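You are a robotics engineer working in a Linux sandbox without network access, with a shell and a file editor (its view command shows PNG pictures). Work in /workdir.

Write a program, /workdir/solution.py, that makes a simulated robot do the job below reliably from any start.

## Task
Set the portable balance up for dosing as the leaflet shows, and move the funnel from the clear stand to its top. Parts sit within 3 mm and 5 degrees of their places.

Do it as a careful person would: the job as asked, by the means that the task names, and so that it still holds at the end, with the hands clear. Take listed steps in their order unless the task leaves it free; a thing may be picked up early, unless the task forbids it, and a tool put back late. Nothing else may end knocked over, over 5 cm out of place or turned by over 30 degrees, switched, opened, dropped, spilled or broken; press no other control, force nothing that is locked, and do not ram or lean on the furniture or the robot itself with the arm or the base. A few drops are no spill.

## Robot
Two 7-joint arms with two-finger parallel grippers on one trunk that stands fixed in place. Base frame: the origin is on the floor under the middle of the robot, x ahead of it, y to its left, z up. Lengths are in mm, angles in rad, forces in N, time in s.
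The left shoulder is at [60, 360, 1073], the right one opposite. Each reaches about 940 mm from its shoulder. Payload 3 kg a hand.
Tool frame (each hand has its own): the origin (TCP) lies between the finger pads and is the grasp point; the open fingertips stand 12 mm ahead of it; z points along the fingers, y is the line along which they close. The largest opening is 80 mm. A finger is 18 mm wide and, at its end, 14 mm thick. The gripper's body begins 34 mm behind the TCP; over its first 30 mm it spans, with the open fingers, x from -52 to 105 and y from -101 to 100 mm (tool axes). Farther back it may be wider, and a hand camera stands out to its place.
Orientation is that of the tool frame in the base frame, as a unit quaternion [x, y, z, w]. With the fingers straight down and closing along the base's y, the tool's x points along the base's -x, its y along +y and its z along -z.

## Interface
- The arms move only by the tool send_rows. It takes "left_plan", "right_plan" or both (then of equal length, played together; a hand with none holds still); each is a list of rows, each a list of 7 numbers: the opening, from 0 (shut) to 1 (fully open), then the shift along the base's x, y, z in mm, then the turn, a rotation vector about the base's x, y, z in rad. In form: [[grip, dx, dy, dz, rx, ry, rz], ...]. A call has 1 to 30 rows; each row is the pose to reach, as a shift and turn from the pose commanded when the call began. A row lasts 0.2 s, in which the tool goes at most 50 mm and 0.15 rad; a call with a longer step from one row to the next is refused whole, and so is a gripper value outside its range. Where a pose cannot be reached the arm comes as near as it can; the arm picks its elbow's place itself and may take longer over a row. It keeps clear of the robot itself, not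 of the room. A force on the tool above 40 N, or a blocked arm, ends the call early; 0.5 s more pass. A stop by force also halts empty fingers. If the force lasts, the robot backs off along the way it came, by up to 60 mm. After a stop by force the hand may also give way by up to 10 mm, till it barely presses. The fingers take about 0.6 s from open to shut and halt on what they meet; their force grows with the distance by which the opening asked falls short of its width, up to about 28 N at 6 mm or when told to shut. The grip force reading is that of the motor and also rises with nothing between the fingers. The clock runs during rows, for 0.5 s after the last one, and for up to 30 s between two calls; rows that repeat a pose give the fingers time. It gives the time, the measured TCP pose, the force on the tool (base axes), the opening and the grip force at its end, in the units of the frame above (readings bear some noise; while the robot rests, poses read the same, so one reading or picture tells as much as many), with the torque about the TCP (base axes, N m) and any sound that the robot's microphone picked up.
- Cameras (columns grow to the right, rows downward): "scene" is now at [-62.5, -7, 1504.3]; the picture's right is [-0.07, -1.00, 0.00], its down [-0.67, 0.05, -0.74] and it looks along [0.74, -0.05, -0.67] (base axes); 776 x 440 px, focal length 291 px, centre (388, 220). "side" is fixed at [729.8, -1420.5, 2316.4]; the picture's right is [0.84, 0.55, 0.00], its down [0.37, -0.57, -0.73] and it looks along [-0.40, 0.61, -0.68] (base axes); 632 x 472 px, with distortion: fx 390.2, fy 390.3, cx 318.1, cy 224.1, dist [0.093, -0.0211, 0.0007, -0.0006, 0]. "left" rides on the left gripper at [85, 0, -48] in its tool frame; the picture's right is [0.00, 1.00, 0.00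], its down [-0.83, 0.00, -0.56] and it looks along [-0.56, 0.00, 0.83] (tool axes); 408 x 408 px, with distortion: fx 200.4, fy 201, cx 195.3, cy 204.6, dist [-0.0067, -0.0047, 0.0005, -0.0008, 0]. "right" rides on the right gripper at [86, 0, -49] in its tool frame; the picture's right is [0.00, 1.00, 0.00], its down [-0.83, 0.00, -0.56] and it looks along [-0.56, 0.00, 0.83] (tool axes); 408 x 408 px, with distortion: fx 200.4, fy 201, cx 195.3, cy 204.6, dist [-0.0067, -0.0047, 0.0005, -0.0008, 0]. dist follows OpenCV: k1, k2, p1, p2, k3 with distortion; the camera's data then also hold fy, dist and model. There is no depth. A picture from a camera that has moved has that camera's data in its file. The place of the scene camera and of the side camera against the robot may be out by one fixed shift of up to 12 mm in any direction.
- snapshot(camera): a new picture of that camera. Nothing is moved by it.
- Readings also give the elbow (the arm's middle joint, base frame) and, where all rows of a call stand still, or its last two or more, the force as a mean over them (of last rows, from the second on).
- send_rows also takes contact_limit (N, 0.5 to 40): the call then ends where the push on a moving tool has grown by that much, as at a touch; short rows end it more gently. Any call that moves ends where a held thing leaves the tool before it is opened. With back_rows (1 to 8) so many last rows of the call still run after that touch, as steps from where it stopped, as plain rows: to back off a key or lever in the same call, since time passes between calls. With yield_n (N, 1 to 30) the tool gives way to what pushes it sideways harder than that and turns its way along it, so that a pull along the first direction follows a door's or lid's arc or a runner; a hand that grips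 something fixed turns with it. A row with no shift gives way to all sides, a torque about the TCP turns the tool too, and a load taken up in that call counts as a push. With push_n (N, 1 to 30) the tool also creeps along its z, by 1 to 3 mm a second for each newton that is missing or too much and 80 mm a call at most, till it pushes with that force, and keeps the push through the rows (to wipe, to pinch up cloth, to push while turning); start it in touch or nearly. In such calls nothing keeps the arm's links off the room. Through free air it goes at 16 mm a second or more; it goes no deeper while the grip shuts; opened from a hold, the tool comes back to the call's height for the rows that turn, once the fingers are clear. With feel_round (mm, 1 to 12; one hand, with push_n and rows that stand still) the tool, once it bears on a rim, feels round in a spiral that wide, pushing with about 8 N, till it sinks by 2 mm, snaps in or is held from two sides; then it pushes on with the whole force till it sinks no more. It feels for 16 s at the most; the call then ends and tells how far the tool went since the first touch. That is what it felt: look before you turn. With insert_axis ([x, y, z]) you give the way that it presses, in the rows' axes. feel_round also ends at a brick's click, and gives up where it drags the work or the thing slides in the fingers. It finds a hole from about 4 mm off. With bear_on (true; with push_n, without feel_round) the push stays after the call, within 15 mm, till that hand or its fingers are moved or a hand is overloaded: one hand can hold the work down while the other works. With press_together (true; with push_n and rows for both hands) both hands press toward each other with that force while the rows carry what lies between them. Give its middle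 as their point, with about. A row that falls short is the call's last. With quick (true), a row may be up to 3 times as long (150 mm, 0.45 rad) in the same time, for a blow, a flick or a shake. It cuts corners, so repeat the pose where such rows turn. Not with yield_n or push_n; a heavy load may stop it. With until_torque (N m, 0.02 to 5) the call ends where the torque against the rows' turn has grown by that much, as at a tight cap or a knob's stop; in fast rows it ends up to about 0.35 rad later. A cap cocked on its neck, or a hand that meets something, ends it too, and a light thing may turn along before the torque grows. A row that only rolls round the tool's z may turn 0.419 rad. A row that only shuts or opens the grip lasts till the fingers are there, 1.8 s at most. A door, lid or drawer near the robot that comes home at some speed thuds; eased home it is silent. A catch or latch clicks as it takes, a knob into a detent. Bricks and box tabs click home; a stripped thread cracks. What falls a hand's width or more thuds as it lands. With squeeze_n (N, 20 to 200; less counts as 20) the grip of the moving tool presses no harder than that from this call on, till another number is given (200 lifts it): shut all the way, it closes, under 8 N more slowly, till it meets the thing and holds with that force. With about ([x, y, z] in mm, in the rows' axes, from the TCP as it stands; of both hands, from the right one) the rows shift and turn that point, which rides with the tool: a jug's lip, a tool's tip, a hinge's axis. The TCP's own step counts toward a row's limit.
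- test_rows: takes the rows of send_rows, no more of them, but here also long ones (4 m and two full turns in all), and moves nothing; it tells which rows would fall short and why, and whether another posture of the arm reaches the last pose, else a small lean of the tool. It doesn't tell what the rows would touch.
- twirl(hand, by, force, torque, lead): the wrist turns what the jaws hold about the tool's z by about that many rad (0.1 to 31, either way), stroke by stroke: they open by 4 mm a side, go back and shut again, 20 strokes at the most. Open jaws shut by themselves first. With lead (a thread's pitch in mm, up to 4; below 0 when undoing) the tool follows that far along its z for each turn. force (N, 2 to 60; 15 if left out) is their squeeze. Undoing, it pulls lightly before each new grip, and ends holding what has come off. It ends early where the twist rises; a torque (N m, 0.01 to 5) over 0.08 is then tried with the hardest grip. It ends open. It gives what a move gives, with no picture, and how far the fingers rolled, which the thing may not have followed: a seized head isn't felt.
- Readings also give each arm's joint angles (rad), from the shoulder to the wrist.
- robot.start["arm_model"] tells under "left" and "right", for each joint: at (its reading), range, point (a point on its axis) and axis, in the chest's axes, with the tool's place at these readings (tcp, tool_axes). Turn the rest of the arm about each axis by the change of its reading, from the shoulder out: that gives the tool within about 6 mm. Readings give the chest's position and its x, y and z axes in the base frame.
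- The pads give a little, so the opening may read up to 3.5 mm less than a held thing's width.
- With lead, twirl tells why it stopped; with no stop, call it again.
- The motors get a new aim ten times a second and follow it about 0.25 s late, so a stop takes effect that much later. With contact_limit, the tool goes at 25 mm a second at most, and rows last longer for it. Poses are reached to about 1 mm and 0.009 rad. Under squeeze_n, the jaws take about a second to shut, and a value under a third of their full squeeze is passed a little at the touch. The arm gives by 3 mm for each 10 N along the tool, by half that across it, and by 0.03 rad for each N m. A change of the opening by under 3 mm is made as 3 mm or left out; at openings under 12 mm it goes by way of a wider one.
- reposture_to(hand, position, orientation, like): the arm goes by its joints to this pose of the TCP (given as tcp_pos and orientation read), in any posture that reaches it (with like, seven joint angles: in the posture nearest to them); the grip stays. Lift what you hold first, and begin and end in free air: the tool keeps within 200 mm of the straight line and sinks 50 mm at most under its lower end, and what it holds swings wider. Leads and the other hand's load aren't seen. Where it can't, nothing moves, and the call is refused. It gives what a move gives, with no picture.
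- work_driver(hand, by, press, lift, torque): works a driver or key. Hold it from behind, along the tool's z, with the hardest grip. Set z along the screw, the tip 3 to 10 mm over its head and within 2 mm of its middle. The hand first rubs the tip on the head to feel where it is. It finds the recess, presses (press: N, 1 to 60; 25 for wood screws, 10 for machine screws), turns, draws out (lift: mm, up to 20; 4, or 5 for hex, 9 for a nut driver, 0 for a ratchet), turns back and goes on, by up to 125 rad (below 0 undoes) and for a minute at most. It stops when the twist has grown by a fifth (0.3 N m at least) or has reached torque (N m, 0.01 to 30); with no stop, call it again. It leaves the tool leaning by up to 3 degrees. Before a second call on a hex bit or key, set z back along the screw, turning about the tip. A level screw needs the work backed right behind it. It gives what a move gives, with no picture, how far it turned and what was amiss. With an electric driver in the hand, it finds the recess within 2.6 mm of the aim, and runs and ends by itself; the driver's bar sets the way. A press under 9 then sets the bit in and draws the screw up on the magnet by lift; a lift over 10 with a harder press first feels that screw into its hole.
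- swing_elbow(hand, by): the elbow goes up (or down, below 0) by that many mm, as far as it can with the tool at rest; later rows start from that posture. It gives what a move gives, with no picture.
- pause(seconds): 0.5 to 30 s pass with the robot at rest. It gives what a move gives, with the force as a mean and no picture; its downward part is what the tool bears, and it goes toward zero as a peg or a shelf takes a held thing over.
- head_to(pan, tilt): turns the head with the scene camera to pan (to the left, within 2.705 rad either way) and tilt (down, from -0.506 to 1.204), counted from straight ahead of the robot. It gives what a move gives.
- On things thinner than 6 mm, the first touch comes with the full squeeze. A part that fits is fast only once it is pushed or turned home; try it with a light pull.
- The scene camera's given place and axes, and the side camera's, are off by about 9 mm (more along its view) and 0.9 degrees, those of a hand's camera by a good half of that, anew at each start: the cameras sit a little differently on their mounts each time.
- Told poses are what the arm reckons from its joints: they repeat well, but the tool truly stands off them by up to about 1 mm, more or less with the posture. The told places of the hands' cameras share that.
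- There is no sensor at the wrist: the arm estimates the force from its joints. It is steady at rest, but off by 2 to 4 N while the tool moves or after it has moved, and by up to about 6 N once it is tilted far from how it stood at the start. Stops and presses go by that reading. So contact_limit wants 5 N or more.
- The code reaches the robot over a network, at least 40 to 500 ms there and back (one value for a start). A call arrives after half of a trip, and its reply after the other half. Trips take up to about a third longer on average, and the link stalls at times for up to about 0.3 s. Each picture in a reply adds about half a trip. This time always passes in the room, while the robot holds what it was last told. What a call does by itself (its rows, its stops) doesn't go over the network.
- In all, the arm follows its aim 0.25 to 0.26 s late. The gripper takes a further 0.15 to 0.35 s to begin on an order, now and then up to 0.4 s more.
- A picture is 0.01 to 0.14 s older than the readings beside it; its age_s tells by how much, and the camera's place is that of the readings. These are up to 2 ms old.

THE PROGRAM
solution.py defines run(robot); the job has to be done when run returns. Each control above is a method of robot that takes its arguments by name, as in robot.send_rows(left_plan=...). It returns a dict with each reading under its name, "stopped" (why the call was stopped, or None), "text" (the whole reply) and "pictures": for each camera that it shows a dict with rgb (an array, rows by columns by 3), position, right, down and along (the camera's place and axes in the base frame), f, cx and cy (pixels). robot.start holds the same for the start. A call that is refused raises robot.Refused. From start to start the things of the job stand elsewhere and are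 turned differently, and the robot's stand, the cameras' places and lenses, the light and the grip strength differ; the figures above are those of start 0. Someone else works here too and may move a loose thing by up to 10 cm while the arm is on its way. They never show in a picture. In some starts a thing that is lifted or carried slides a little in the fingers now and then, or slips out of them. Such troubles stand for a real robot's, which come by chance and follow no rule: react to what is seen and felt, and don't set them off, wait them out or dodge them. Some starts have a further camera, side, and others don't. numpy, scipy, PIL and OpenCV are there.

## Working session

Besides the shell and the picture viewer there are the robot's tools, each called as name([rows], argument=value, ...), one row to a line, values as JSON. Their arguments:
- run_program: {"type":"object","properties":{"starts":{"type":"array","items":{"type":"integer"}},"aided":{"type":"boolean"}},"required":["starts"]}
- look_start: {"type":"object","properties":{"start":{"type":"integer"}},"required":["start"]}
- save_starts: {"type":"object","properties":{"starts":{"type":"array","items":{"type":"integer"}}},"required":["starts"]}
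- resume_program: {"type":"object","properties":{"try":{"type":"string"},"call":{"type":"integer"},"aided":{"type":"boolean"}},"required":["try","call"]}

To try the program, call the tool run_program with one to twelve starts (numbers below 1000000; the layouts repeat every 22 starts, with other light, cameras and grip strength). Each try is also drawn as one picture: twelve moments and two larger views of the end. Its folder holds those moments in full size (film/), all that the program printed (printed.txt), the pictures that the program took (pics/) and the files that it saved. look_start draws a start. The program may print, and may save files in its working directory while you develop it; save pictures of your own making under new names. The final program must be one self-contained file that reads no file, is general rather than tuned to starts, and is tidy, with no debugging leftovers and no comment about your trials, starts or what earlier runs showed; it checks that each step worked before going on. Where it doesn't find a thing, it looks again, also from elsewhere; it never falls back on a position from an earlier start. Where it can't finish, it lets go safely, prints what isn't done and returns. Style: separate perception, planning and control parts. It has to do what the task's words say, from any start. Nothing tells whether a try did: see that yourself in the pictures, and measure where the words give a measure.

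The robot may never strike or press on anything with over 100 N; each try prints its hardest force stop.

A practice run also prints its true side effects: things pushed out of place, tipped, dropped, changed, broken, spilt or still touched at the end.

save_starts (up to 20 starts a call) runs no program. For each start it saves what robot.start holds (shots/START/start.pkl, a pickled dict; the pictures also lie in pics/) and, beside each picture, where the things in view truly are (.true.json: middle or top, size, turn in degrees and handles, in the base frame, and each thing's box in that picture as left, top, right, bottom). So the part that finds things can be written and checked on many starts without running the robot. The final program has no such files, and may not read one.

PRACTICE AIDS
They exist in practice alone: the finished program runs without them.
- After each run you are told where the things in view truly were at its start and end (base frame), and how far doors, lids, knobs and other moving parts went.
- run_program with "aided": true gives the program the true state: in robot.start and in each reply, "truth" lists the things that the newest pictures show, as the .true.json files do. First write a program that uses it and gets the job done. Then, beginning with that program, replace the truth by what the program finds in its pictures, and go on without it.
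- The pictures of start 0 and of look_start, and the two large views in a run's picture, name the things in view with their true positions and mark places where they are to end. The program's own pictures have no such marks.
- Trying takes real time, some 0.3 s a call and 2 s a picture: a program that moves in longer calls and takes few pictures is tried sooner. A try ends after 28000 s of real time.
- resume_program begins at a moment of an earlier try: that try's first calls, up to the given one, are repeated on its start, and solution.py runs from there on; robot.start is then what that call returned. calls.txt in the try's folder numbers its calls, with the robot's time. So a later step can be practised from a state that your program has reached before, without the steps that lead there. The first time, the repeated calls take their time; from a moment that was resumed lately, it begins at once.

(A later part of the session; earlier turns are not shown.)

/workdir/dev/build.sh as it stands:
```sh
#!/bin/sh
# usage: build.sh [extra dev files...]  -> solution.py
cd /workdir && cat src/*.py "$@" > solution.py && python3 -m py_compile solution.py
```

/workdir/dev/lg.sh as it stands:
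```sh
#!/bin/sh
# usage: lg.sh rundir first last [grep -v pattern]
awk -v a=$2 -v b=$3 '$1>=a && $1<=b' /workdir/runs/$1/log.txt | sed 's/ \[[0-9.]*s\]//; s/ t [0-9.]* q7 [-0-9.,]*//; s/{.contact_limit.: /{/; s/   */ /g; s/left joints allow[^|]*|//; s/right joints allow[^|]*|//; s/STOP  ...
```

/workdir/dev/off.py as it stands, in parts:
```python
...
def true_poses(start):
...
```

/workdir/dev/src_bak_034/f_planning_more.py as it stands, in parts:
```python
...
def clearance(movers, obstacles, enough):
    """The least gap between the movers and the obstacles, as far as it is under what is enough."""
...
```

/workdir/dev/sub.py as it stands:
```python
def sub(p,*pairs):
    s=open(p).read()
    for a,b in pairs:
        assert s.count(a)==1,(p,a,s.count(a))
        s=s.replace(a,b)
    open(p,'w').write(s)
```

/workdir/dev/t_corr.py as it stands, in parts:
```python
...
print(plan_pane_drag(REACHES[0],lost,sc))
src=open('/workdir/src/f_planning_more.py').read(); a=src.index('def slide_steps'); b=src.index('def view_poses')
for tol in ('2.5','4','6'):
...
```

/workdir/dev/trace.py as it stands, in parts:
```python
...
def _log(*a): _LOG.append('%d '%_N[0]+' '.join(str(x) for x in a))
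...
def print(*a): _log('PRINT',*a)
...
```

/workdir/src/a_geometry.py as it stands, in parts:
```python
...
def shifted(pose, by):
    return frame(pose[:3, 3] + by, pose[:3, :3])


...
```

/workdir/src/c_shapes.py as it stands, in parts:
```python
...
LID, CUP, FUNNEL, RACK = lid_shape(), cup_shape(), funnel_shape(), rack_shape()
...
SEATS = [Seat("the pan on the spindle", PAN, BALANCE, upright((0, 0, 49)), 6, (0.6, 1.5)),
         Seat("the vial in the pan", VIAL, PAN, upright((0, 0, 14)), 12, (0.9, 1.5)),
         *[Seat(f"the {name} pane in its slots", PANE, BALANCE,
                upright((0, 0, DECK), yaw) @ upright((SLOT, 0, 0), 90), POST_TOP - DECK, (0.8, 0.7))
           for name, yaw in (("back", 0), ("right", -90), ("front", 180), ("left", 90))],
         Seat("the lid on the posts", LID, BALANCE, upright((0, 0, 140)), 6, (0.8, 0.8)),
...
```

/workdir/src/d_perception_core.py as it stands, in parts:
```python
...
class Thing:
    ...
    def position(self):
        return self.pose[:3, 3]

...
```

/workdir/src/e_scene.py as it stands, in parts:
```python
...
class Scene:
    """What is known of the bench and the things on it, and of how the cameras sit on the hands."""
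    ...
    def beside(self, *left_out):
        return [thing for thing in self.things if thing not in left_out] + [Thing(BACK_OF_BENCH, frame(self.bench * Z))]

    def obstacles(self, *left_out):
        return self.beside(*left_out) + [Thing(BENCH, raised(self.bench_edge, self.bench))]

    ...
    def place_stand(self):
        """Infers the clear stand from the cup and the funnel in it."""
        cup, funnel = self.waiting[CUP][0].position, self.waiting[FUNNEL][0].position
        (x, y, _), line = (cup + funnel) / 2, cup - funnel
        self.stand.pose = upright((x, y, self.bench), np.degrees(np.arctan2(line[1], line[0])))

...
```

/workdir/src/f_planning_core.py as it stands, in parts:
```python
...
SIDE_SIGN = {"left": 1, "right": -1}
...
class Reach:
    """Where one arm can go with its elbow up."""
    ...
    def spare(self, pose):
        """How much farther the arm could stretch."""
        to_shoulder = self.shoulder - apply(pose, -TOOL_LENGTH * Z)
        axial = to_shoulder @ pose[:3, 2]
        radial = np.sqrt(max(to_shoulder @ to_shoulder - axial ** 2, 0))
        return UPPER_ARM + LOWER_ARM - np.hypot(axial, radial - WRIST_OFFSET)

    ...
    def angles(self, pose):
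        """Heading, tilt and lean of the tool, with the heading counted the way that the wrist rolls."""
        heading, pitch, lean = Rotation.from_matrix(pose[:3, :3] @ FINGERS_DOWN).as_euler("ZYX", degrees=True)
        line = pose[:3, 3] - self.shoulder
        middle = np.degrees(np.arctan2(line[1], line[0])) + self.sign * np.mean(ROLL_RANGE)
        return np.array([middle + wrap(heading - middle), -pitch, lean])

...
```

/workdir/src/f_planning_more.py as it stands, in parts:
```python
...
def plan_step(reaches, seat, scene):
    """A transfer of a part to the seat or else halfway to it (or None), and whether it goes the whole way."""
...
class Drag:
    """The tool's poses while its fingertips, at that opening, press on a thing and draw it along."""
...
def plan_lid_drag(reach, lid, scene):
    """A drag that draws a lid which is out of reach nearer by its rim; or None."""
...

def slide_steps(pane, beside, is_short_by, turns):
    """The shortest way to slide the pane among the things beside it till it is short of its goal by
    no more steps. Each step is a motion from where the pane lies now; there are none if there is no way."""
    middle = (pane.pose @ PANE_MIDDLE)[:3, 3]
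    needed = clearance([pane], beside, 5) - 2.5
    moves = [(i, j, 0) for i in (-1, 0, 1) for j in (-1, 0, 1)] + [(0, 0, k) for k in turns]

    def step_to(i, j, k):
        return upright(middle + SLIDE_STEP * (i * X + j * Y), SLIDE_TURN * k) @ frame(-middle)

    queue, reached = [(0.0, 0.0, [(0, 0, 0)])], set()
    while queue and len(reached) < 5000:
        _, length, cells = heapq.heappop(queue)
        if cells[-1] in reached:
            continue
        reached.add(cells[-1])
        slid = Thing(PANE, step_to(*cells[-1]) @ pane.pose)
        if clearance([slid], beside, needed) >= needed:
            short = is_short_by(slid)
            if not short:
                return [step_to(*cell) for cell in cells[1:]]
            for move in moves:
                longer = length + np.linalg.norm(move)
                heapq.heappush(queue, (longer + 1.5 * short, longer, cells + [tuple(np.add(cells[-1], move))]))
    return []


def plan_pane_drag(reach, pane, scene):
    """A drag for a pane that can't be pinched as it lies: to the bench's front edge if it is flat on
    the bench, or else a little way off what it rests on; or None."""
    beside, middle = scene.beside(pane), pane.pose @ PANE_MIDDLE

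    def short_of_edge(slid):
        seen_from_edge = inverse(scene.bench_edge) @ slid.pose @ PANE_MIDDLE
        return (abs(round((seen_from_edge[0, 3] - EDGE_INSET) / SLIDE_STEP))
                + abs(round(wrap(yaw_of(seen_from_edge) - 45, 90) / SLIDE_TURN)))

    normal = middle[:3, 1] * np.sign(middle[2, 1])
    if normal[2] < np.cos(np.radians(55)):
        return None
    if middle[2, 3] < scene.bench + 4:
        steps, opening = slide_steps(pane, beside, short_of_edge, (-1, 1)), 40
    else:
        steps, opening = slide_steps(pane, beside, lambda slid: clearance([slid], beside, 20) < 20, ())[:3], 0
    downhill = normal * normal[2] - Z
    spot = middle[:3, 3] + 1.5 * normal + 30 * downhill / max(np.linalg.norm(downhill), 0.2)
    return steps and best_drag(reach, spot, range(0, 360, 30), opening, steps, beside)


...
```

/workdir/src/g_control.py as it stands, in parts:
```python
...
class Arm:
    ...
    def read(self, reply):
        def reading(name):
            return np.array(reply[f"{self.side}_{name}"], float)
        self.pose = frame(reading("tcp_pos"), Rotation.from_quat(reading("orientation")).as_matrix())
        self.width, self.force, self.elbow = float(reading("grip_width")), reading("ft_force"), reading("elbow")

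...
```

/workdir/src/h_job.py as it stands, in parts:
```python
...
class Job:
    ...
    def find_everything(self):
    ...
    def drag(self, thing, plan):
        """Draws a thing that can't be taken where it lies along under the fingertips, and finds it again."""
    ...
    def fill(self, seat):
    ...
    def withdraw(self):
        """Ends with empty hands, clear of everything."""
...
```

```bash
cd /workdir && cat > /tmp/e1.py <<'EOF'
exec(open('dev/sub.py').read())
sub('src/f_planning_more.py',
('def slide_steps(pane, beside, is_short_by, turns):','def slide_steps(pane, beside, is_short_by):'),
('+ [(0, 0, k) for k in turns]','+ [(0, 0, -1), (0, 0, 1)]'),
('clearance([pane], beside, 5) - 2.5','clearance([pane], beside, 5) - 3'),
('short_of_edge, (-1, 1))','short_of_edge)'),
('< 20, ())','< 20)'))
EOF
python3 /tmp/e1.py; cat dev/x_far.py; grep -ln "draw_nearer" runs/*/log.txt | tail
```

```text
_fill=Job.fill
def _f(self,seat):
    global plan_drag
    if seat.part is LID:
        pd=plan_drag
        def away(reach,lid,obs):
            s=np.array([48,8,0]); p,_=pd(reach,Thing(LID,shifted(lid.pose,s)),obs); return shifted(p,-s),s
        plan_drag=away; _log('AWAY'); self.draw_nearer(self.scene.waiting[LID][0]); plan_drag=pd
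    _fill(self,seat)
Job.fill=_f
runs/029_start11/log.txt
runs/031_start11/log.txt
```

```bash
cd /workdir && cat > dev/x_far.py <<'EOF'


def _run(robot):
    job=Job(robot)
    try:
        job.find_everything(); lid=job.scene.waiting[LID][0]
        def away(reach,lid,scene):
            s=np.array([48,8,0]); d=plan_lid_drag(reach,Thing(LID,shifted(lid.pose,s)),types.SimpleNamespace(beside=lambda l:scene.beside(lid),obstacles=lambda l:scene.obstacles(lid)))
            return Drag(0,[shifted(d.poses[0],-s),d.poses[0]])
        _log('AWAY'); job.drag(lid,away); _log('AWAY DONE',lid.position)
        job.fill(SEATS[6])
    except (Stuck,Trouble) as r: print('Stopped',r)
    job.withdraw()
import types
EOF
grep -n "_run\|^def run" dev/trace.py; dev/build.sh dev/trace.py dev/x_far.py
```

```text
86:_run=run
87:def run(robot):
88:    try: _run(_Robot(robot))
```

run_program(starts=[11], aided=true)

```text
start 11: the program crashed; ended at 47 s after 40 calls; force stops 0; side effects: none; picture: runs/055_start11/film.png
truly, at the start (base frame, mm): black vial pan middle [713.0, -202.0, 738.0], turned -65.0 degrees; dosing vial middle [713.0, -341.0, 753.0], turned -100.0 degrees; glass pane middle [699.0, 241.0, 782.0], turned 2.0 degrees; glass pane middle [700.0, 201.0, 782.0], turned 2.0 degrees; glass pane middle [702.0, 161.0, 782.0], turned 2.0 degrees; glass pane middle [704.0, 121.0, 782.0], turned 2.0 degrees; shield lid middle [930.0, 207.0, 740.0], turned -85.0 degrees; black funnel cup middle [904.0, -285.0, 810.0], turned -126.0 degrees; powder funnel middle [863.0, -342.0, 795.0], turned -126.0 degrees; pane rack middle [701.0, 181.0, 739.0], turned -88.0 degrees; portable balance middle [780.0, -50.0, 798.0], turned -90.0 degrees
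truly, at the end (base frame, mm): black vial pan middle [713.0, -202.0, 738.0], turned -65.0 degrees; dosing vial middle [713.0, -341.0, 753.0], turned -100.0 degrees; glass pane middle [699.0, 241.0, 782.0], turned 2.0 degrees; glass pane middle [700.0, 201.0, 782.0], turned 2.0 degrees; glass pane middle [702.0, 161.0, 782.0], turned 2.0 degrees; glass pane middle [704.0, 121.0, 782.0], turned 2.0 degrees; shield lid middle [930.0, 207.0, 740.0], turned -85.0 degrees; black funnel cup middle [904.0, -285.0, 810.0], turned -126.0 degrees; powder funnel middle [863.0, -342.0, 795.0], turned -126.0 degrees; pane rack middle [701.0, 181.0, 739.0], turned -88.0 degrees
Traceback (most recent call last):
  File "solution.py", line 2151, in run
    try: _run(_Robot(robot))
         ~~~~^^^^^^^^^^^^^^^
  File "solution.py", line 2167, in _run
    _log('AWAY'); job.drag(lid,away); _log('AWAY DONE',lid.position)
                  ~~~~~~~~^^^^^^^^^^
  File "solution.py", line 1948, in drag
    drag = plan(arm.reach, thing, self.scene)
  File "solution.py", line 2166, in away
    return Drag(0,[shifted(d.poses[0],-s),d.poses[0]])
                           ^^^^^^^
AttributeError: 'NoneType' object has no attribute 'poses'
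```

```bash
cd /workdir && W=170 dev/lg.sh 055_start11 1 999 | grep "AWAY\|plan_\|push_n\|TROUBLE\|MOVED\|seek lid\|measure_seated\|{7.0}" | tail -22
```

```text
40 seek lid True (929.2 209.6 725.1 y5.5 l0.0)
40 AWAY
```

```bash
cd /workdir && grep -n -A22 "^def plan_drag" dev/src_bak_037/f_planning_more.py; grep -n -A22 "def draw_nearer" dev/src_bak_037/h_job.py; cat > dev/t_lid.py <<'EOF'
exec(open('/workdir/dev/off.py').read())
REACHES=[Reach(s,(60,360*SIDE_SIGN[s],1073)) for s in SIDE_SIGN]
def scene_of(start):
    tp=true_poses(start); sc=Scene(); sc.unfound=[]
    for s,ps in tp.items():
        for t,p in zip(sc.waiting[s],ps): t.pose=p
    sc.place_stand(); return sc
if __name__=='__main__':
  sc=scene_of(11); lid=sc.waiting[LID][0]; p0=lid.pose
  for s in ((0,0),(20,0),(35,5),(48,8),(55,8)):
    lid.pose=shifted(p0,np.array([*s,0])); t=time.time(); d=plan_lid_drag(REACHES[0],lid,sc)
    print(lid.position,clearance([lid],sc.beside(lid),30),d and (d.poses[0][:3,3],REACHES[0].angles(d.poses[0]),REACHES[0].spare(d.poses[0])),'%.1fs'%(time.time()-t), plan_step(REACHES,SEATS[6],sc)[0] is not None)
EOF
OMP_NUM_THREADS=1 python3 dev/t_lid.py
```

```text
166:def plan_drag(reach, lid, obstacles):
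167-    """The tool's pose for pressing the shut fingertips on the near rim of a lid that is out of reach,
168-    and a shift that draws the lid nearer; or None."""
169-    back = unit((reach.shoulder - lid.position) * (1, 1, 0))
170-    spots = apply(lid.pose, [61 * (u + k * v) + PLATE * Z for u, v in SIDES for k in np.linspace(-1, 1, 9)])
171-    spot, heading = max(spots, key=lambda spot: spot @ back), np.degrees(np.arctan2(-back[1], -back[0]))
172-    presses = [frame(spot, tool_turn(heading + 180, -tilt)) @ frame((9, 0, -12)) for tilt in range(20, 51, 5)]
173-    beside = [thing for thing in obstacles if thing.shape is not BENCH]
174-    needed = clearance([lid], beside, 6) - 1
175-    for length, swing in itertools.product((70, 45, 25), (0, 20, -20, 40, -40)):
176-        shift = length * turn(Z, swing) @ back
177-        costs = [sum(station_cost(reach, pose, press[2, 3] + 40, 0, obstacles)
178-                     for pose in (press, shifted(press, shift))) for press in presses]
179-        if min(costs) < np.inf and clearance([Thing(LID, shifted(lid.pose, shift))], beside, needed) >= needed:
180-            return presses[np.argmin(costs)], shift
181-    return None
182-
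183-
184-def view_poses(reach, target, crossing, sights, obstacles, other_arm):
185-    """Tool poses, the best first, from which the camera sees the sights about the target, looking well
186-    across the heading that is given as crossing."""
187-    def oddness(away, heading, pitch):
188-        return (((away - 240) / 90) ** 2 + ((pitch - 60) / 18) ** 2 + ((heading + reach.sign * 50) / 80) ** 2
266:    def draw_nearer(self, lid):
267-        """Drags a lid that is out of reach toward the robot, with the fingertips pressed on its rim."""
268-        arm = self.arms_by_nearness(lid)[0]
269-        drag = plan_drag(arm.reach, lid, self.scene.obstacles(lid))
270-        if not drag:
271-            raise Stuck("the lid is out of reach")
272-        press, shift = drag
273-        self.park(self.partner(arm))
274-        arm.opening = 0
275-        self.travel(arm, raised(press, 40))
276-        self.sight(arm, lid)
277-        if not arm.feel_to(raised(press, -8), 3):
278-            arm.move_to(raised(arm.aim, -DRAG_PRESS), 5, None)
279-            arm.move_to(shifted(arm.aim, shift), 5, None)
280-        arm.move_to(raised(arm.aim, 40), 10, None)
281-        arm.opening = FULL_OPENING
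282-        self.rise(arm)
283-        self.find_again(arm, lid, [self.look(arm)])
284-
285-    # ---- the whole
286-
287-    def advance(self, seat):
288-        """Takes the next step toward filling the seat."""
[930. 207. 725.] 16.332170022920536 (array([870.59, 261.28, 751.18]), array([-189.97,  -10.  ,    0.  ]), np.float64(12.707012362074579)) 0.8s False
[950. 207. 725.] -3.667829977079464 (array([888.21, 261.71, 752.15]), array([-189.75,  -20.  ,    0.  ]), np.float64(21.054601837156156)) 0.1s False
[965. 212. 725.] -12.799999999999999 (array([903.21, 266.75, 752.15]), array([-189.29,  -20.  ,    0.  ]), np.float64(7.076925980338274)) 0.0s False
[978. 215. 725.] -12.799999999999999 None 0.3s False
[985. 215. 725.] -12.799999999999999 None 0.3s False
```

```bash
cd /workdir && cat > dev/x_far.py <<'EOF'


import types
_fill=Job.fill
def _f(self,seat):
    if seat.part is LID:
        lid=self.scene.waiting[LID][0]
        def away(reach,lid,scene):
            s=np.array([48,8,0]); d=plan_lid_drag(reach,Thing(LID,shifted(lid.pose,s)),types.SimpleNamespace(beside=lambda l:scene.beside(lid),obstacles=lambda l:scene.obstacles(lid)))
            return Drag(0,[shifted(d.poses[0],-s),d.poses[0]])
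        _log('AWAY'); self.drag(lid,away); _log('AWAY DONE',lid.position)
    _fill(self,seat)
Job.fill=_f
EOF
sed -i 's/  sc=scene_of(11); /  sc=scene_of(11); sc.waiting[PANE]=[]; /' dev/t_lid.py; OMP_NUM_THREADS=1 python3 dev/t_lid.py; dev/build.sh dev/trace.py dev/x_far.py
```

```text
[930. 207. 725.] 16.332170022920536 (array([868.2 , 261.7 , 752.15]), array([-189.97,  -20.  ,    0.  ]), np.float64(40.39125845543356)) 0.2s True
[950. 207. 725.] -3.667829977079464 (array([885.68, 262.15, 752.69]), array([-189.75,  -30.  ,    0.  ]), np.float64(41.80729211338564)) 0.0s False
[965. 212. 725.] -12.799999999999999 (array([900.69, 267.16, 752.69]), array([-189.29,  -30.  ,    0.  ]), np.float64(28.006028942448552)) 0.0s False
[978. 215. 725.] -12.799999999999999 (array([913.69, 270.17, 752.69]), array([-188.98,  -30.  ,    0.  ]), np.float64(15.854105167129205)) 0.0s False
[985. 215. 725.] -12.799999999999999 (array([920.69, 270.17, 752.69]), array([-188.91,  -30.  ,    0.  ]), np.float64(9.135590915353305)) 0.0s False
```

run_program(starts=[11], aided=true)

```text
start 11: the program ran to its end; ended at 538 s after 312 calls; force stops 0; side effects: none; picture: runs/056_start11/film.png
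truly, at the start (base frame, mm): black vial pan middle [713.0, -202.0, 738.0], turned -65.0 degrees; dosing vial middle [713.0, -341.0, 753.0], turned -100.0 degrees; glass pane middle [699.0, 241.0, 782.0], turned 2.0 degrees; glass pane middle [700.0, 201.0, 782.0], turned 2.0 degrees; glass pane middle [702.0, 161.0, 782.0], turned 2.0 degrees; glass pane middle [704.0, 121.0, 782.0], turned 2.0 degrees; shield lid middle [930.0, 207.0, 740.0], turned -85.0 degrees; black funnel cup middle [904.0, -285.0, 810.0], turned -126.0 degrees; powder funnel middle [863.0, -342.0, 795.0], turned -126.0 degrees; pane rack middle [701.0, 181.0, 739.0], turned -88.0 degrees; portable balance middle [780.0, -50.0, 798.0], turned -90.0 degrees
truly, at the end (base frame, mm): black vial pan middle [771.0, -36.0, 787.0], turned -69.0 degrees; dosing vial middle [771.0, -36.0, 816.0], turned -94.0 degrees; glass pane middle [759.0, 20.0, 820.0], turned 14.0 degrees; glass pane middle [716.0, -50.0, 820.0], turned -77.0 degrees; glass pane middle [786.0, -91.0, 820.0], turned 14.0 degrees; glass pane middle [827.0, -23.0, 820.0], turned -76.0 degrees; shield lid middle [867.0, 201.0, 740.0], turned -85.0 degrees; black funnel cup middle [904.0, -285.0, 810.0], turned -126.0 degrees; powder funnel middle [863.0, -342.0, 795.0], turned -126.0 degrees; pane rack middle [701.0, 183.0, 739.0], turned -87.0 degrees
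```

```bash
cd /workdir && W=170 dev/lg.sh 056_start11 1 999 | grep "AWAY\|plan_lid\|push_n\|TROUBLE\|MOVED\|seek lid\|measure_seated" | tail -26; cat runs/056_start11/printed.txt
```

```text
40 seek lid True (929.1 209.6 725.5 y5.5 l0.0)
54 MOVED portable balance [-38. 7. 0. 13.]
78 TROUBLE the pan slipped out of the fingers
115 measure_seated the pan on the spindle [0.3 0.3] [ 0.2 0. -0.1 -0.3 0. -0. ]
146 measure_seated the vial in the pan [0.8 0.3] [-0. -0.1 -0.8 -0.2 -0.2 -0. ]
190 measure_seated the back pane in its slots [0.6 0.3] [ 0.5 0.2 -0.5 0.1 -0.2 0.1]
229 measure_seated the right pane in its slots [0.5 0.4] [-0.2 -0.3 -0.5 -0.2 0.3 0.2]
266 measure_seated the front pane in its slots [0.4 0.3] [ 0.1 0.4 -0.4 0.2 -0. -0.2]
300 measure_seated the left pane in its slots [0.5 0.2] [ 0.2 0.3 -0.3 -0.1 -0.2 0. ]
300 AWAY
305 TROUBLE the lid is not where it was
```

```bash
cd /workdir && cat > dev/x_far.py <<'EOF'


import types
_adv=Job.advance; _far=[]
def _f(self,seat):
    if seat.part is LID and not _far:
        lid=self.scene.waiting[LID][0]; self.transfer=None
        if lid.position[0]>965: _far.append(1); _log('AWAY DONE',lid.position); return
        def away(reach,lid,scene):
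            s=np.array([min(978-lid.position[0],60),4,0]); d=plan_lid_drag(reach,Thing(LID,shifted(lid.pose,s)),types.SimpleNamespace(beside=lambda l:scene.beside(lid),obstacles=lambda l:scene.obstacles(lid)))
            return Drag(0,[shifted(d.poses[0],-s),d.poses[0]])
        _log('AWAY'); return self.drag(lid,away)
    _adv(self,seat)
Job.advance=_f
EOF
dev/build.sh dev/trace.py dev/x_far.py
```

```text
(no output)
```

run_program(starts=[33], aided=true)

```text
start 33: the program ran to its end; ended at 696 s after 403 calls; force stops 0; side effects: none; picture: runs/057_start33/film.png
truly, at the start (base frame, mm): black vial pan middle [713.0, -202.0, 738.0], turned -65.0 degrees; dosing vial middle [713.0, -341.0, 753.0], turned -100.0 degrees; glass pane middle [699.0, 241.0, 782.0], turned 2.0 degrees; glass pane middle [700.0, 201.0, 782.0], turned 2.0 degrees; glass pane middle [702.0, 161.0, 782.0], turned 2.0 degrees; glass pane middle [704.0, 121.0, 782.0], turned 2.0 degrees; shield lid middle [930.0, 207.0, 740.0], turned -85.0 degrees; black funnel cup middle [904.0, -285.0, 810.0], turned -126.0 degrees; powder funnel middle [863.0, -342.0, 795.0], turned -126.0 degrees; pane rack middle [701.0, 181.0, 739.0], turned -88.0 degrees; portable balance middle [780.0, -50.0, 798.0], turned -90.0 degrees; clear stand middle [883.0, -314.0, 767.0], turned -126.0 degrees
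truly, at the end (base frame, mm): black vial pan middle [780.0, -25.0, 787.0], turned -57.0 degrees; dosing vial middle [780.0, -26.0, 816.0], turned -85.0 degrees; glass pane middle [763.0, 29.0, 820.0], turned 16.0 degrees; glass pane middle [725.0, -40.0, 820.0], turned -74.0 degrees; glass pane middle [795.0, -79.0, 820.0], turned 16.0 degrees; glass pane middle [834.0, -8.0, 820.0], turned -74.0 degrees; shield lid middle [780.0, -25.0, 880.0], turned -74.0 degrees; black funnel cup middle [780.0, -24.0, 896.0], turned -149.0 degrees; powder funnel middle [780.0, -24.0, 894.0], turned -127.0 degrees; pane rack middle [701.0, 183.0, 739.0], turned -88.0 degrees
```

```bash
cd /workdir && W=170 dev/lg.sh 057_start33 1 999 | grep "AWAY\|plan_lid\|push_n\|TROUBLE\|MOVED\|seek lid\|measure_seated" | tail -22; cat runs/057_start33/printed.txt
```

```text
40 seek lid True (931.9 206.8 723.9 y5.0 l0.0)
54 MOVED portable balance [-29. 17. 0. 16.]
94 measure_seated the pan on the spindle [0.6 0.5] [ 0.5 -0.2 0. 0.4 -0.2 0. ]
128 measure_seated the vial in the pan [1.1 1.5] [ 0.3 -0.7 1.1 -0.8 -1.3 0. ]
165 measure_seated the back pane in its slots [0.7 0.4] [ 0. 0.1 -0.6 -0.4 -0. -0.1]
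199 measure_seated the right pane in its slots [0.9 0.7] [-0.5 -0.3 -0.9 -0.4 0.5 0.3]
230 measure_seated the front pane in its slots [0.8 0.4] [ 0. 0.2 -0.6 -0.3 0. -0.3]
264 measure_seated the left pane in its slots [0.5 0.5] [-0.4 -0.8 -0. -0.3 0.3 0. ]
264 AWAY
271 rows l 8 [45.5 4.5 0. ] g0 {'push_n': 8.0} -> [913.7 266.4 754. ] f [0.3 2.3 2.4] w 0.0
274 seek lid True (965.0 203.0 723.9 y-3.5 l0.0)
274 AWAY
281 rows l 3 [12.8 4.7 0. ] g0 {'push_n': 8.0} -> [924.4 271.3 754.1] f [-2.5 0.7 4.9] w 0.0
284 seek lid True (974.2 203.5 723.9 y-6.3 l0.0)
284 AWAY DONE [974.2 203.5 723.9]
291 rows l 12 [-69.3 11.8 0. ] g0 {'push_n': 8.0} -> [864.8 279.9 754.1] f [ 5.6 -0.9 18. ] w 0.0
292 TROUBLE the left arm met something
298 seek lid True (917.7 214.7 723.9 y-5.1 l0.0)
331 measure_seated the lid on the posts [0.8 0.2] [-0.7 0.1 0.3 -0. -0.2 0. ]
364 measure_seated the cup in the lid's collar [0.5 0.4] [-0. 0. -0.5 0.2 0.3 -0. ]
397 measure_seated the funnel in the cup [2.4 2.1] [ 3.5 -1. -1.3 -0.7 -1.9 -0. ]
```

```bash
cd /workdir && W=260 dev/lg.sh 057_start33 289 294
```

```text
289 is_seen lid True (974.2 203.7 723.9 y-6.3 l0.0) 0.86 err [ 1.2 0.7 -1.6] yaw -96.0 tilt 0
290 rows l 19 [ 0. 0. -48.] g0 {7.0} -> [922.3 270.5 754.4] f [ 0.7 -0.1 1. ] w 0.0 STOP 18 (left hand): the force on the tool changed by as much as was asked; the commanded pose now lies on the row's line, as far along as the tool got
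290 TEXT  stopped in row 18 (left hand): the force on the tool changed by as much as was asked; the commanded pose now lies on the row's line, as far along as the tool got
291 rows l 12 [-69.3 11.8 0. ] g0 {'push_n': 8.0} -> [864.8 279.9 754.1] f [ 5.6 -0.9 18. ] w 0.0
292 rows l 7 [ 0. 0. 40.] g0 -> [860.1 280.4 780.1] f [ 1.1 1.4 -1.4] w 0.0
292 TROUBLE the left arm met something
292 PRINT Trying again, as the left arm met something.
293 rows l 3 [0. 0. 0.] g12 -> [860.1 280.4 780.2] f [ 1. 1.4 -1.3] w 12.0
294 rows l 9 [ 0. 0. 135.7] g12 -> [860.9 281.4 916.1] f [ 0.1 0.6 -0.9] w 12.0
```

```bash
cd /workdir && cat src/a_geometry.py src/b_shapes_core.py
```

```text
"""Sets a portable balance up for dosing, in the order of its leaflet.

The pan goes on the spindle, the vial into the pan, the four panes between the posts, the lid on
the posts, the black cup into the lid's collar and the funnel into the cup.

The file has five parts: geometry, the shapes of the things, perception, planning and control,
followed by the job itself. Lengths are in mm, angles in degrees and forces in N. A pose is a 4 x 4
matrix in the robot's base frame.
"""
import copy
import functools
import heapq
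import itertools
from dataclasses import dataclass, replace

import cv2
import numpy as np
from scipy.linalg import block_diag
from scipy.ndimage import gaussian_filter1d, map_coordinates, maximum_filter
from scipy.spatial import ConvexHull
from scipy.spatial.transform import Rotation

# ======================================================================================
# Geometry
# ======================================================================================

X, Y, Z = np.eye(3)


def unit(v):
    v = np.asarray(v, float)
    return v / np.maximum(np.linalg.norm(v, axis=-1, keepdims=True), 1e-12)


def turn(axis, degrees):
    return Rotation.from_rotvec(np.radians(degrees) * unit(axis)).as_matrix()


def rotvec(rotation):
    return Rotation.from_matrix(rotation).as_rotvec()


def frame(position=(0, 0, 0), rotation=np.eye(3)):
    pose = np.eye(4)
    pose[:3, :3], pose[:3, 3] = rotation, position
    return pose


def upright(position, yaw=0.0):
    return frame(position, turn(Z, yaw))


def inverse(pose):
    return frame(-pose[:3, :3].T @ pose[:3, 3], pose[:3, :3].T)


def apply(pose, points):
    return np.asarray(points, float) @ pose[:3, :3].T + pose[:3, 3]


def shifted(pose, by):
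    return frame(pose[:3, 3] + by, pose[:3, :3])


def raised(pose, by):
    return shifted(pose, by * Z)


def nudged(pose, twist):
    """The pose shifted by twist[:3] and turned about its origin by twist[3:] (rad), in its own axes."""
    return pose @ frame(twist[:3], Rotation.from_rotvec(twist[3:]).as_matrix())


def twist_between(pose, other):
    step = inverse(pose) @ other
    return np.r_[step[:3, 3], rotvec(step[:3, :3])]


def sizes(twist):
    """How far a twist shifts and how far it turns."""
    return np.linalg.norm(twist[:3]), np.degrees(np.linalg.norm(twist[3:]))


def yaw_of(pose):
    return np.degrees(np.arctan2(pose[1, 0], pose[0, 0]))


def lean_of(pose):
    return np.degrees(np.arccos(np.clip(pose[2, 2], -1, 1)))


def wrap(degrees, period=360.0):
    return (degrees + period / 2) % period - period / 2


def distance(pose, other):
    return np.linalg.norm(pose[:3, 3] - other[:3, 3])


class Solid:
    """A convex body, given by its corners."""

    def __init__(self, corners):
        self.corners = np.asarray(corners, float)
        self.hull = ConvexHull(self.corners)
        planes = np.unique(self.hull.equations.round(4), axis=0)
        self.normals, self.offsets = planes[:, :3], planes[:, 3]
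        self.centre = (self.corners.min(0) + self.corners.max(0)) / 2
        self.radius = np.linalg.norm(self.corners - self.centre, axis=1).max()

    def gap(self, points):
        """A lower bound of each point's distance from the body; below zero inside it."""
        return (points @ self.normals.T + self.offsets).max(axis=1)

    def cuts(self, starts, ends, grown=0.0):
        """Whether each line from start to end passes through the body, grown on all sides."""
        a = starts @ self.normals.T + self.offsets - grown
        b = ends @ self.normals.T + self.offsets - grown
        crossing = a / np.where(a == b, 1e-12, a - b)
        enter = np.where((a > 0) & (b <= 0), crossing, 0).max(axis=1)
        leave = np.where((a <= 0) & (b > 0), crossing, 1).min(axis=1)
        return (enter < leave) & ~((a > 0) & (b > 0)).any(axis=1)

    def skin(self):
        """Points all over the surface."""
        spacing, points = np.clip(self.radius / 14, 5, 14), []
        for a, b, c in self.corners[self.hull.simplices]:
            n = int(2 * max(map(np.linalg.norm, (a - b, b - c, c - a))) / spacing) + 1
            i, j = np.nonzero(np.add.outer(np.arange(n + 1), np.arange(n + 1)) <= n)
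            points.append(a + np.outer(i / n, b - a) + np.outer(j / n, c - a))
        points = np.vstack([self.corners] + points)
        _, first = np.unique(np.floor(points / spacing), axis=0, return_index=True)
        return points[first]


def box(xs, ys, zs):
    return Solid(list(itertools.product(xs, ys, zs)))


def drum(*profile):
    """A convex solid of revolution about z; the profile lists (radius, height)."""
    angles = np.linspace(0, 2 * np.pi, 16, endpoint=False)
    return Solid([(r * np.cos(a), r * np.sin(a), z) for r, z in profile for a in angles])


# ======================================================================================
# Shapes
# ======================================================================================

# What sets an edge off in a picture: any change, or the thing's being darker, lighter, greener,
# redder, or both darker and greener than what lies beside it.
ANY, DARK, LIGHT, GREEN, RED, DARK_GREEN = range(6)

EDGE = np.dtype([("point", float, 3), ("tangent", float, 3), ("outward", float, 3),
                 ("faces", float, (2, 3)), ("cue", int), ("width", float), ("outline", bool)])
EDGE_SPACING = 3.0


def edge_points(points, tangent, outward, faces, cue, width, outline):
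    edges = np.zeros(len(points), EDGE)
    edges["point"], edges["tangent"], edges["outward"] = points, unit(tangent), unit(outward)
    edges["faces"][:, 0], edges["faces"][:, 1] = faces
    edges["cue"], edges["width"], edges["outline"] = cue, width, outline
    return edges


def moved(edges, pose):
    edges = edges.copy()
    edges["point"] = apply(pose, edges["point"])
    for key in ("tangent", "outward", "faces"):
        edges[key] = edges[key] @ pose[:3, :3].T
    return edges


def along(a, b):
    a, b = np.asarray(a, float), np.asarray(b, float)
    n = max(1, round(np.linalg.norm(b - a) / EDGE_SPACING))
    return a + np.outer((np.arange(n) + 0.5) / n, b - a), b - a


def corner(a, b, face, other_face, cue):
    """A straight edge between two faces, which counts where it is part of the outline."""
    return edge_points(*along(a, b), np.add(face, other_face), (face, other_face), cue, 0, True)


def border(a, b, face, outward, cue):
    """The straight border of a patch on a face."""
    return edge_points(*along(a, b), outward, (face, face), cue, 0, False)


def stripe(a, b, face, width, cue):
    """A narrow straight line on a face, or in free air if the face is zero."""
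    return edge_points(*along(a, b), Z, (face, face), cue, width, False)


def ring(radius, height, face, cue, width=0.0, outline=False, inward=False):
    """A circle about z on a level face (1 up, -1 down, 0 in glass)."""
    angles = np.linspace(0, 2 * np.pi, round(2 * np.pi * radius / 2.0), endpoint=False)
    radial = np.c_[np.cos(angles), np.sin(angles), 0 * angles]
    outward = radial + face * Z if outline else -radial if inward else radial
    return edge_points(radius * radial + height * Z, np.cross(Z, radial), outward,
                       (face * Z, radial if outline else face * Z), cue, width, outline)


def hoop(radius, height, upper, cue, width=0.0):
    """The upper (1) or lower (-1) border of a band round a wall about z, or a line round that wall."""
    edges = ring(radius, height, 0, cue, width)
    edges["faces"] = edges["outward"][:, None]
    edges["outward"] = upper * Z
    return edges


def wall_outline(low, high, cue, eye):
    """The two lines along which the eye grazes a round wall between two (radius, height) points."""
    (r0, z0), (r1, z1) = low, high
    grazing = (r0 + (eye[2] - z0) * (r1 - r0) / (z1 - z0)) / max(np.hypot(eye[0], eye[1]), 1e-6)
    if abs(grazing) > 0.97:
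        return []
    lines = []
    for sign in (1, -1):
        angle = np.arctan2(eye[1], eye[0]) + sign * np.arccos(grazing)
        radial = np.array([np.cos(angle), np.sin(angle), 0])
        lines.append(border(r0 * radial + z0 * Z, r1 * radial + z1 * Z, 0 * Z, radial, cue))
    return lines


class Shape:
    """What a thing looks like and the room that it takes, in its own frame (z up from its foot).

    The marks are the few level edges by which it is sought from above. It looks the same after a
    turn by the period, which is zero for a round thing."""

    def __init__(self, name, solids, edges=(), walls=(), marks=(), opaque=True, period=360):
        self.name, self.solids, self.walls = name, solids, walls
        self.edges, self.marks = (np.concatenate([np.zeros(0, EDGE), *e]) for e in (edges, marks))
        self.opaque, self.period = opaque, period
        self.corners = np.vstack([solid.corners for solid in solids])
        self.height = self.corners[:, 2].max()
        self.centres = np.array([solid.centre for solid in solids])
        self.radii = np.array([solid.radius for solid in solids])

    def edges_seen_from(self, eye):
        edges = np.concatenate([self.edges] + [line for wall in self.walls
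                                               for line in wall_outline(*wall, eye)])
        sight = unit(eye - edges["point"])
        facing = np.einsum("nfk,nk->nf", edges["faces"], sight)
        in_air = ~edges["faces"].any(axis=(1, 2))
        on_outline = (facing.max(axis=1) > 0) & (facing.min(axis=1) < 0)
        edges = edges[np.where(edges["outline"], on_outline, in_air | (facing[:, 0] > 0.2))]
        if self.opaque and len(edges):
            sight = unit(eye - edges["point"])
            starts = edges["point"] + 1.0 * sight
            behind = edges["point"] + 1.5 * edges["outward"] - 2.0 * sight
            hidden = np.zeros(len(edges), bool)
            for solid in self.solids:
                hidden |= solid.cuts(starts, eye[None], -0.4)
                if not self.period:
                    hidden |= edges["outline"] & solid.cuts(behind, behind - 100 * sight)
            edges = edges[~hidden]
        return edges
```

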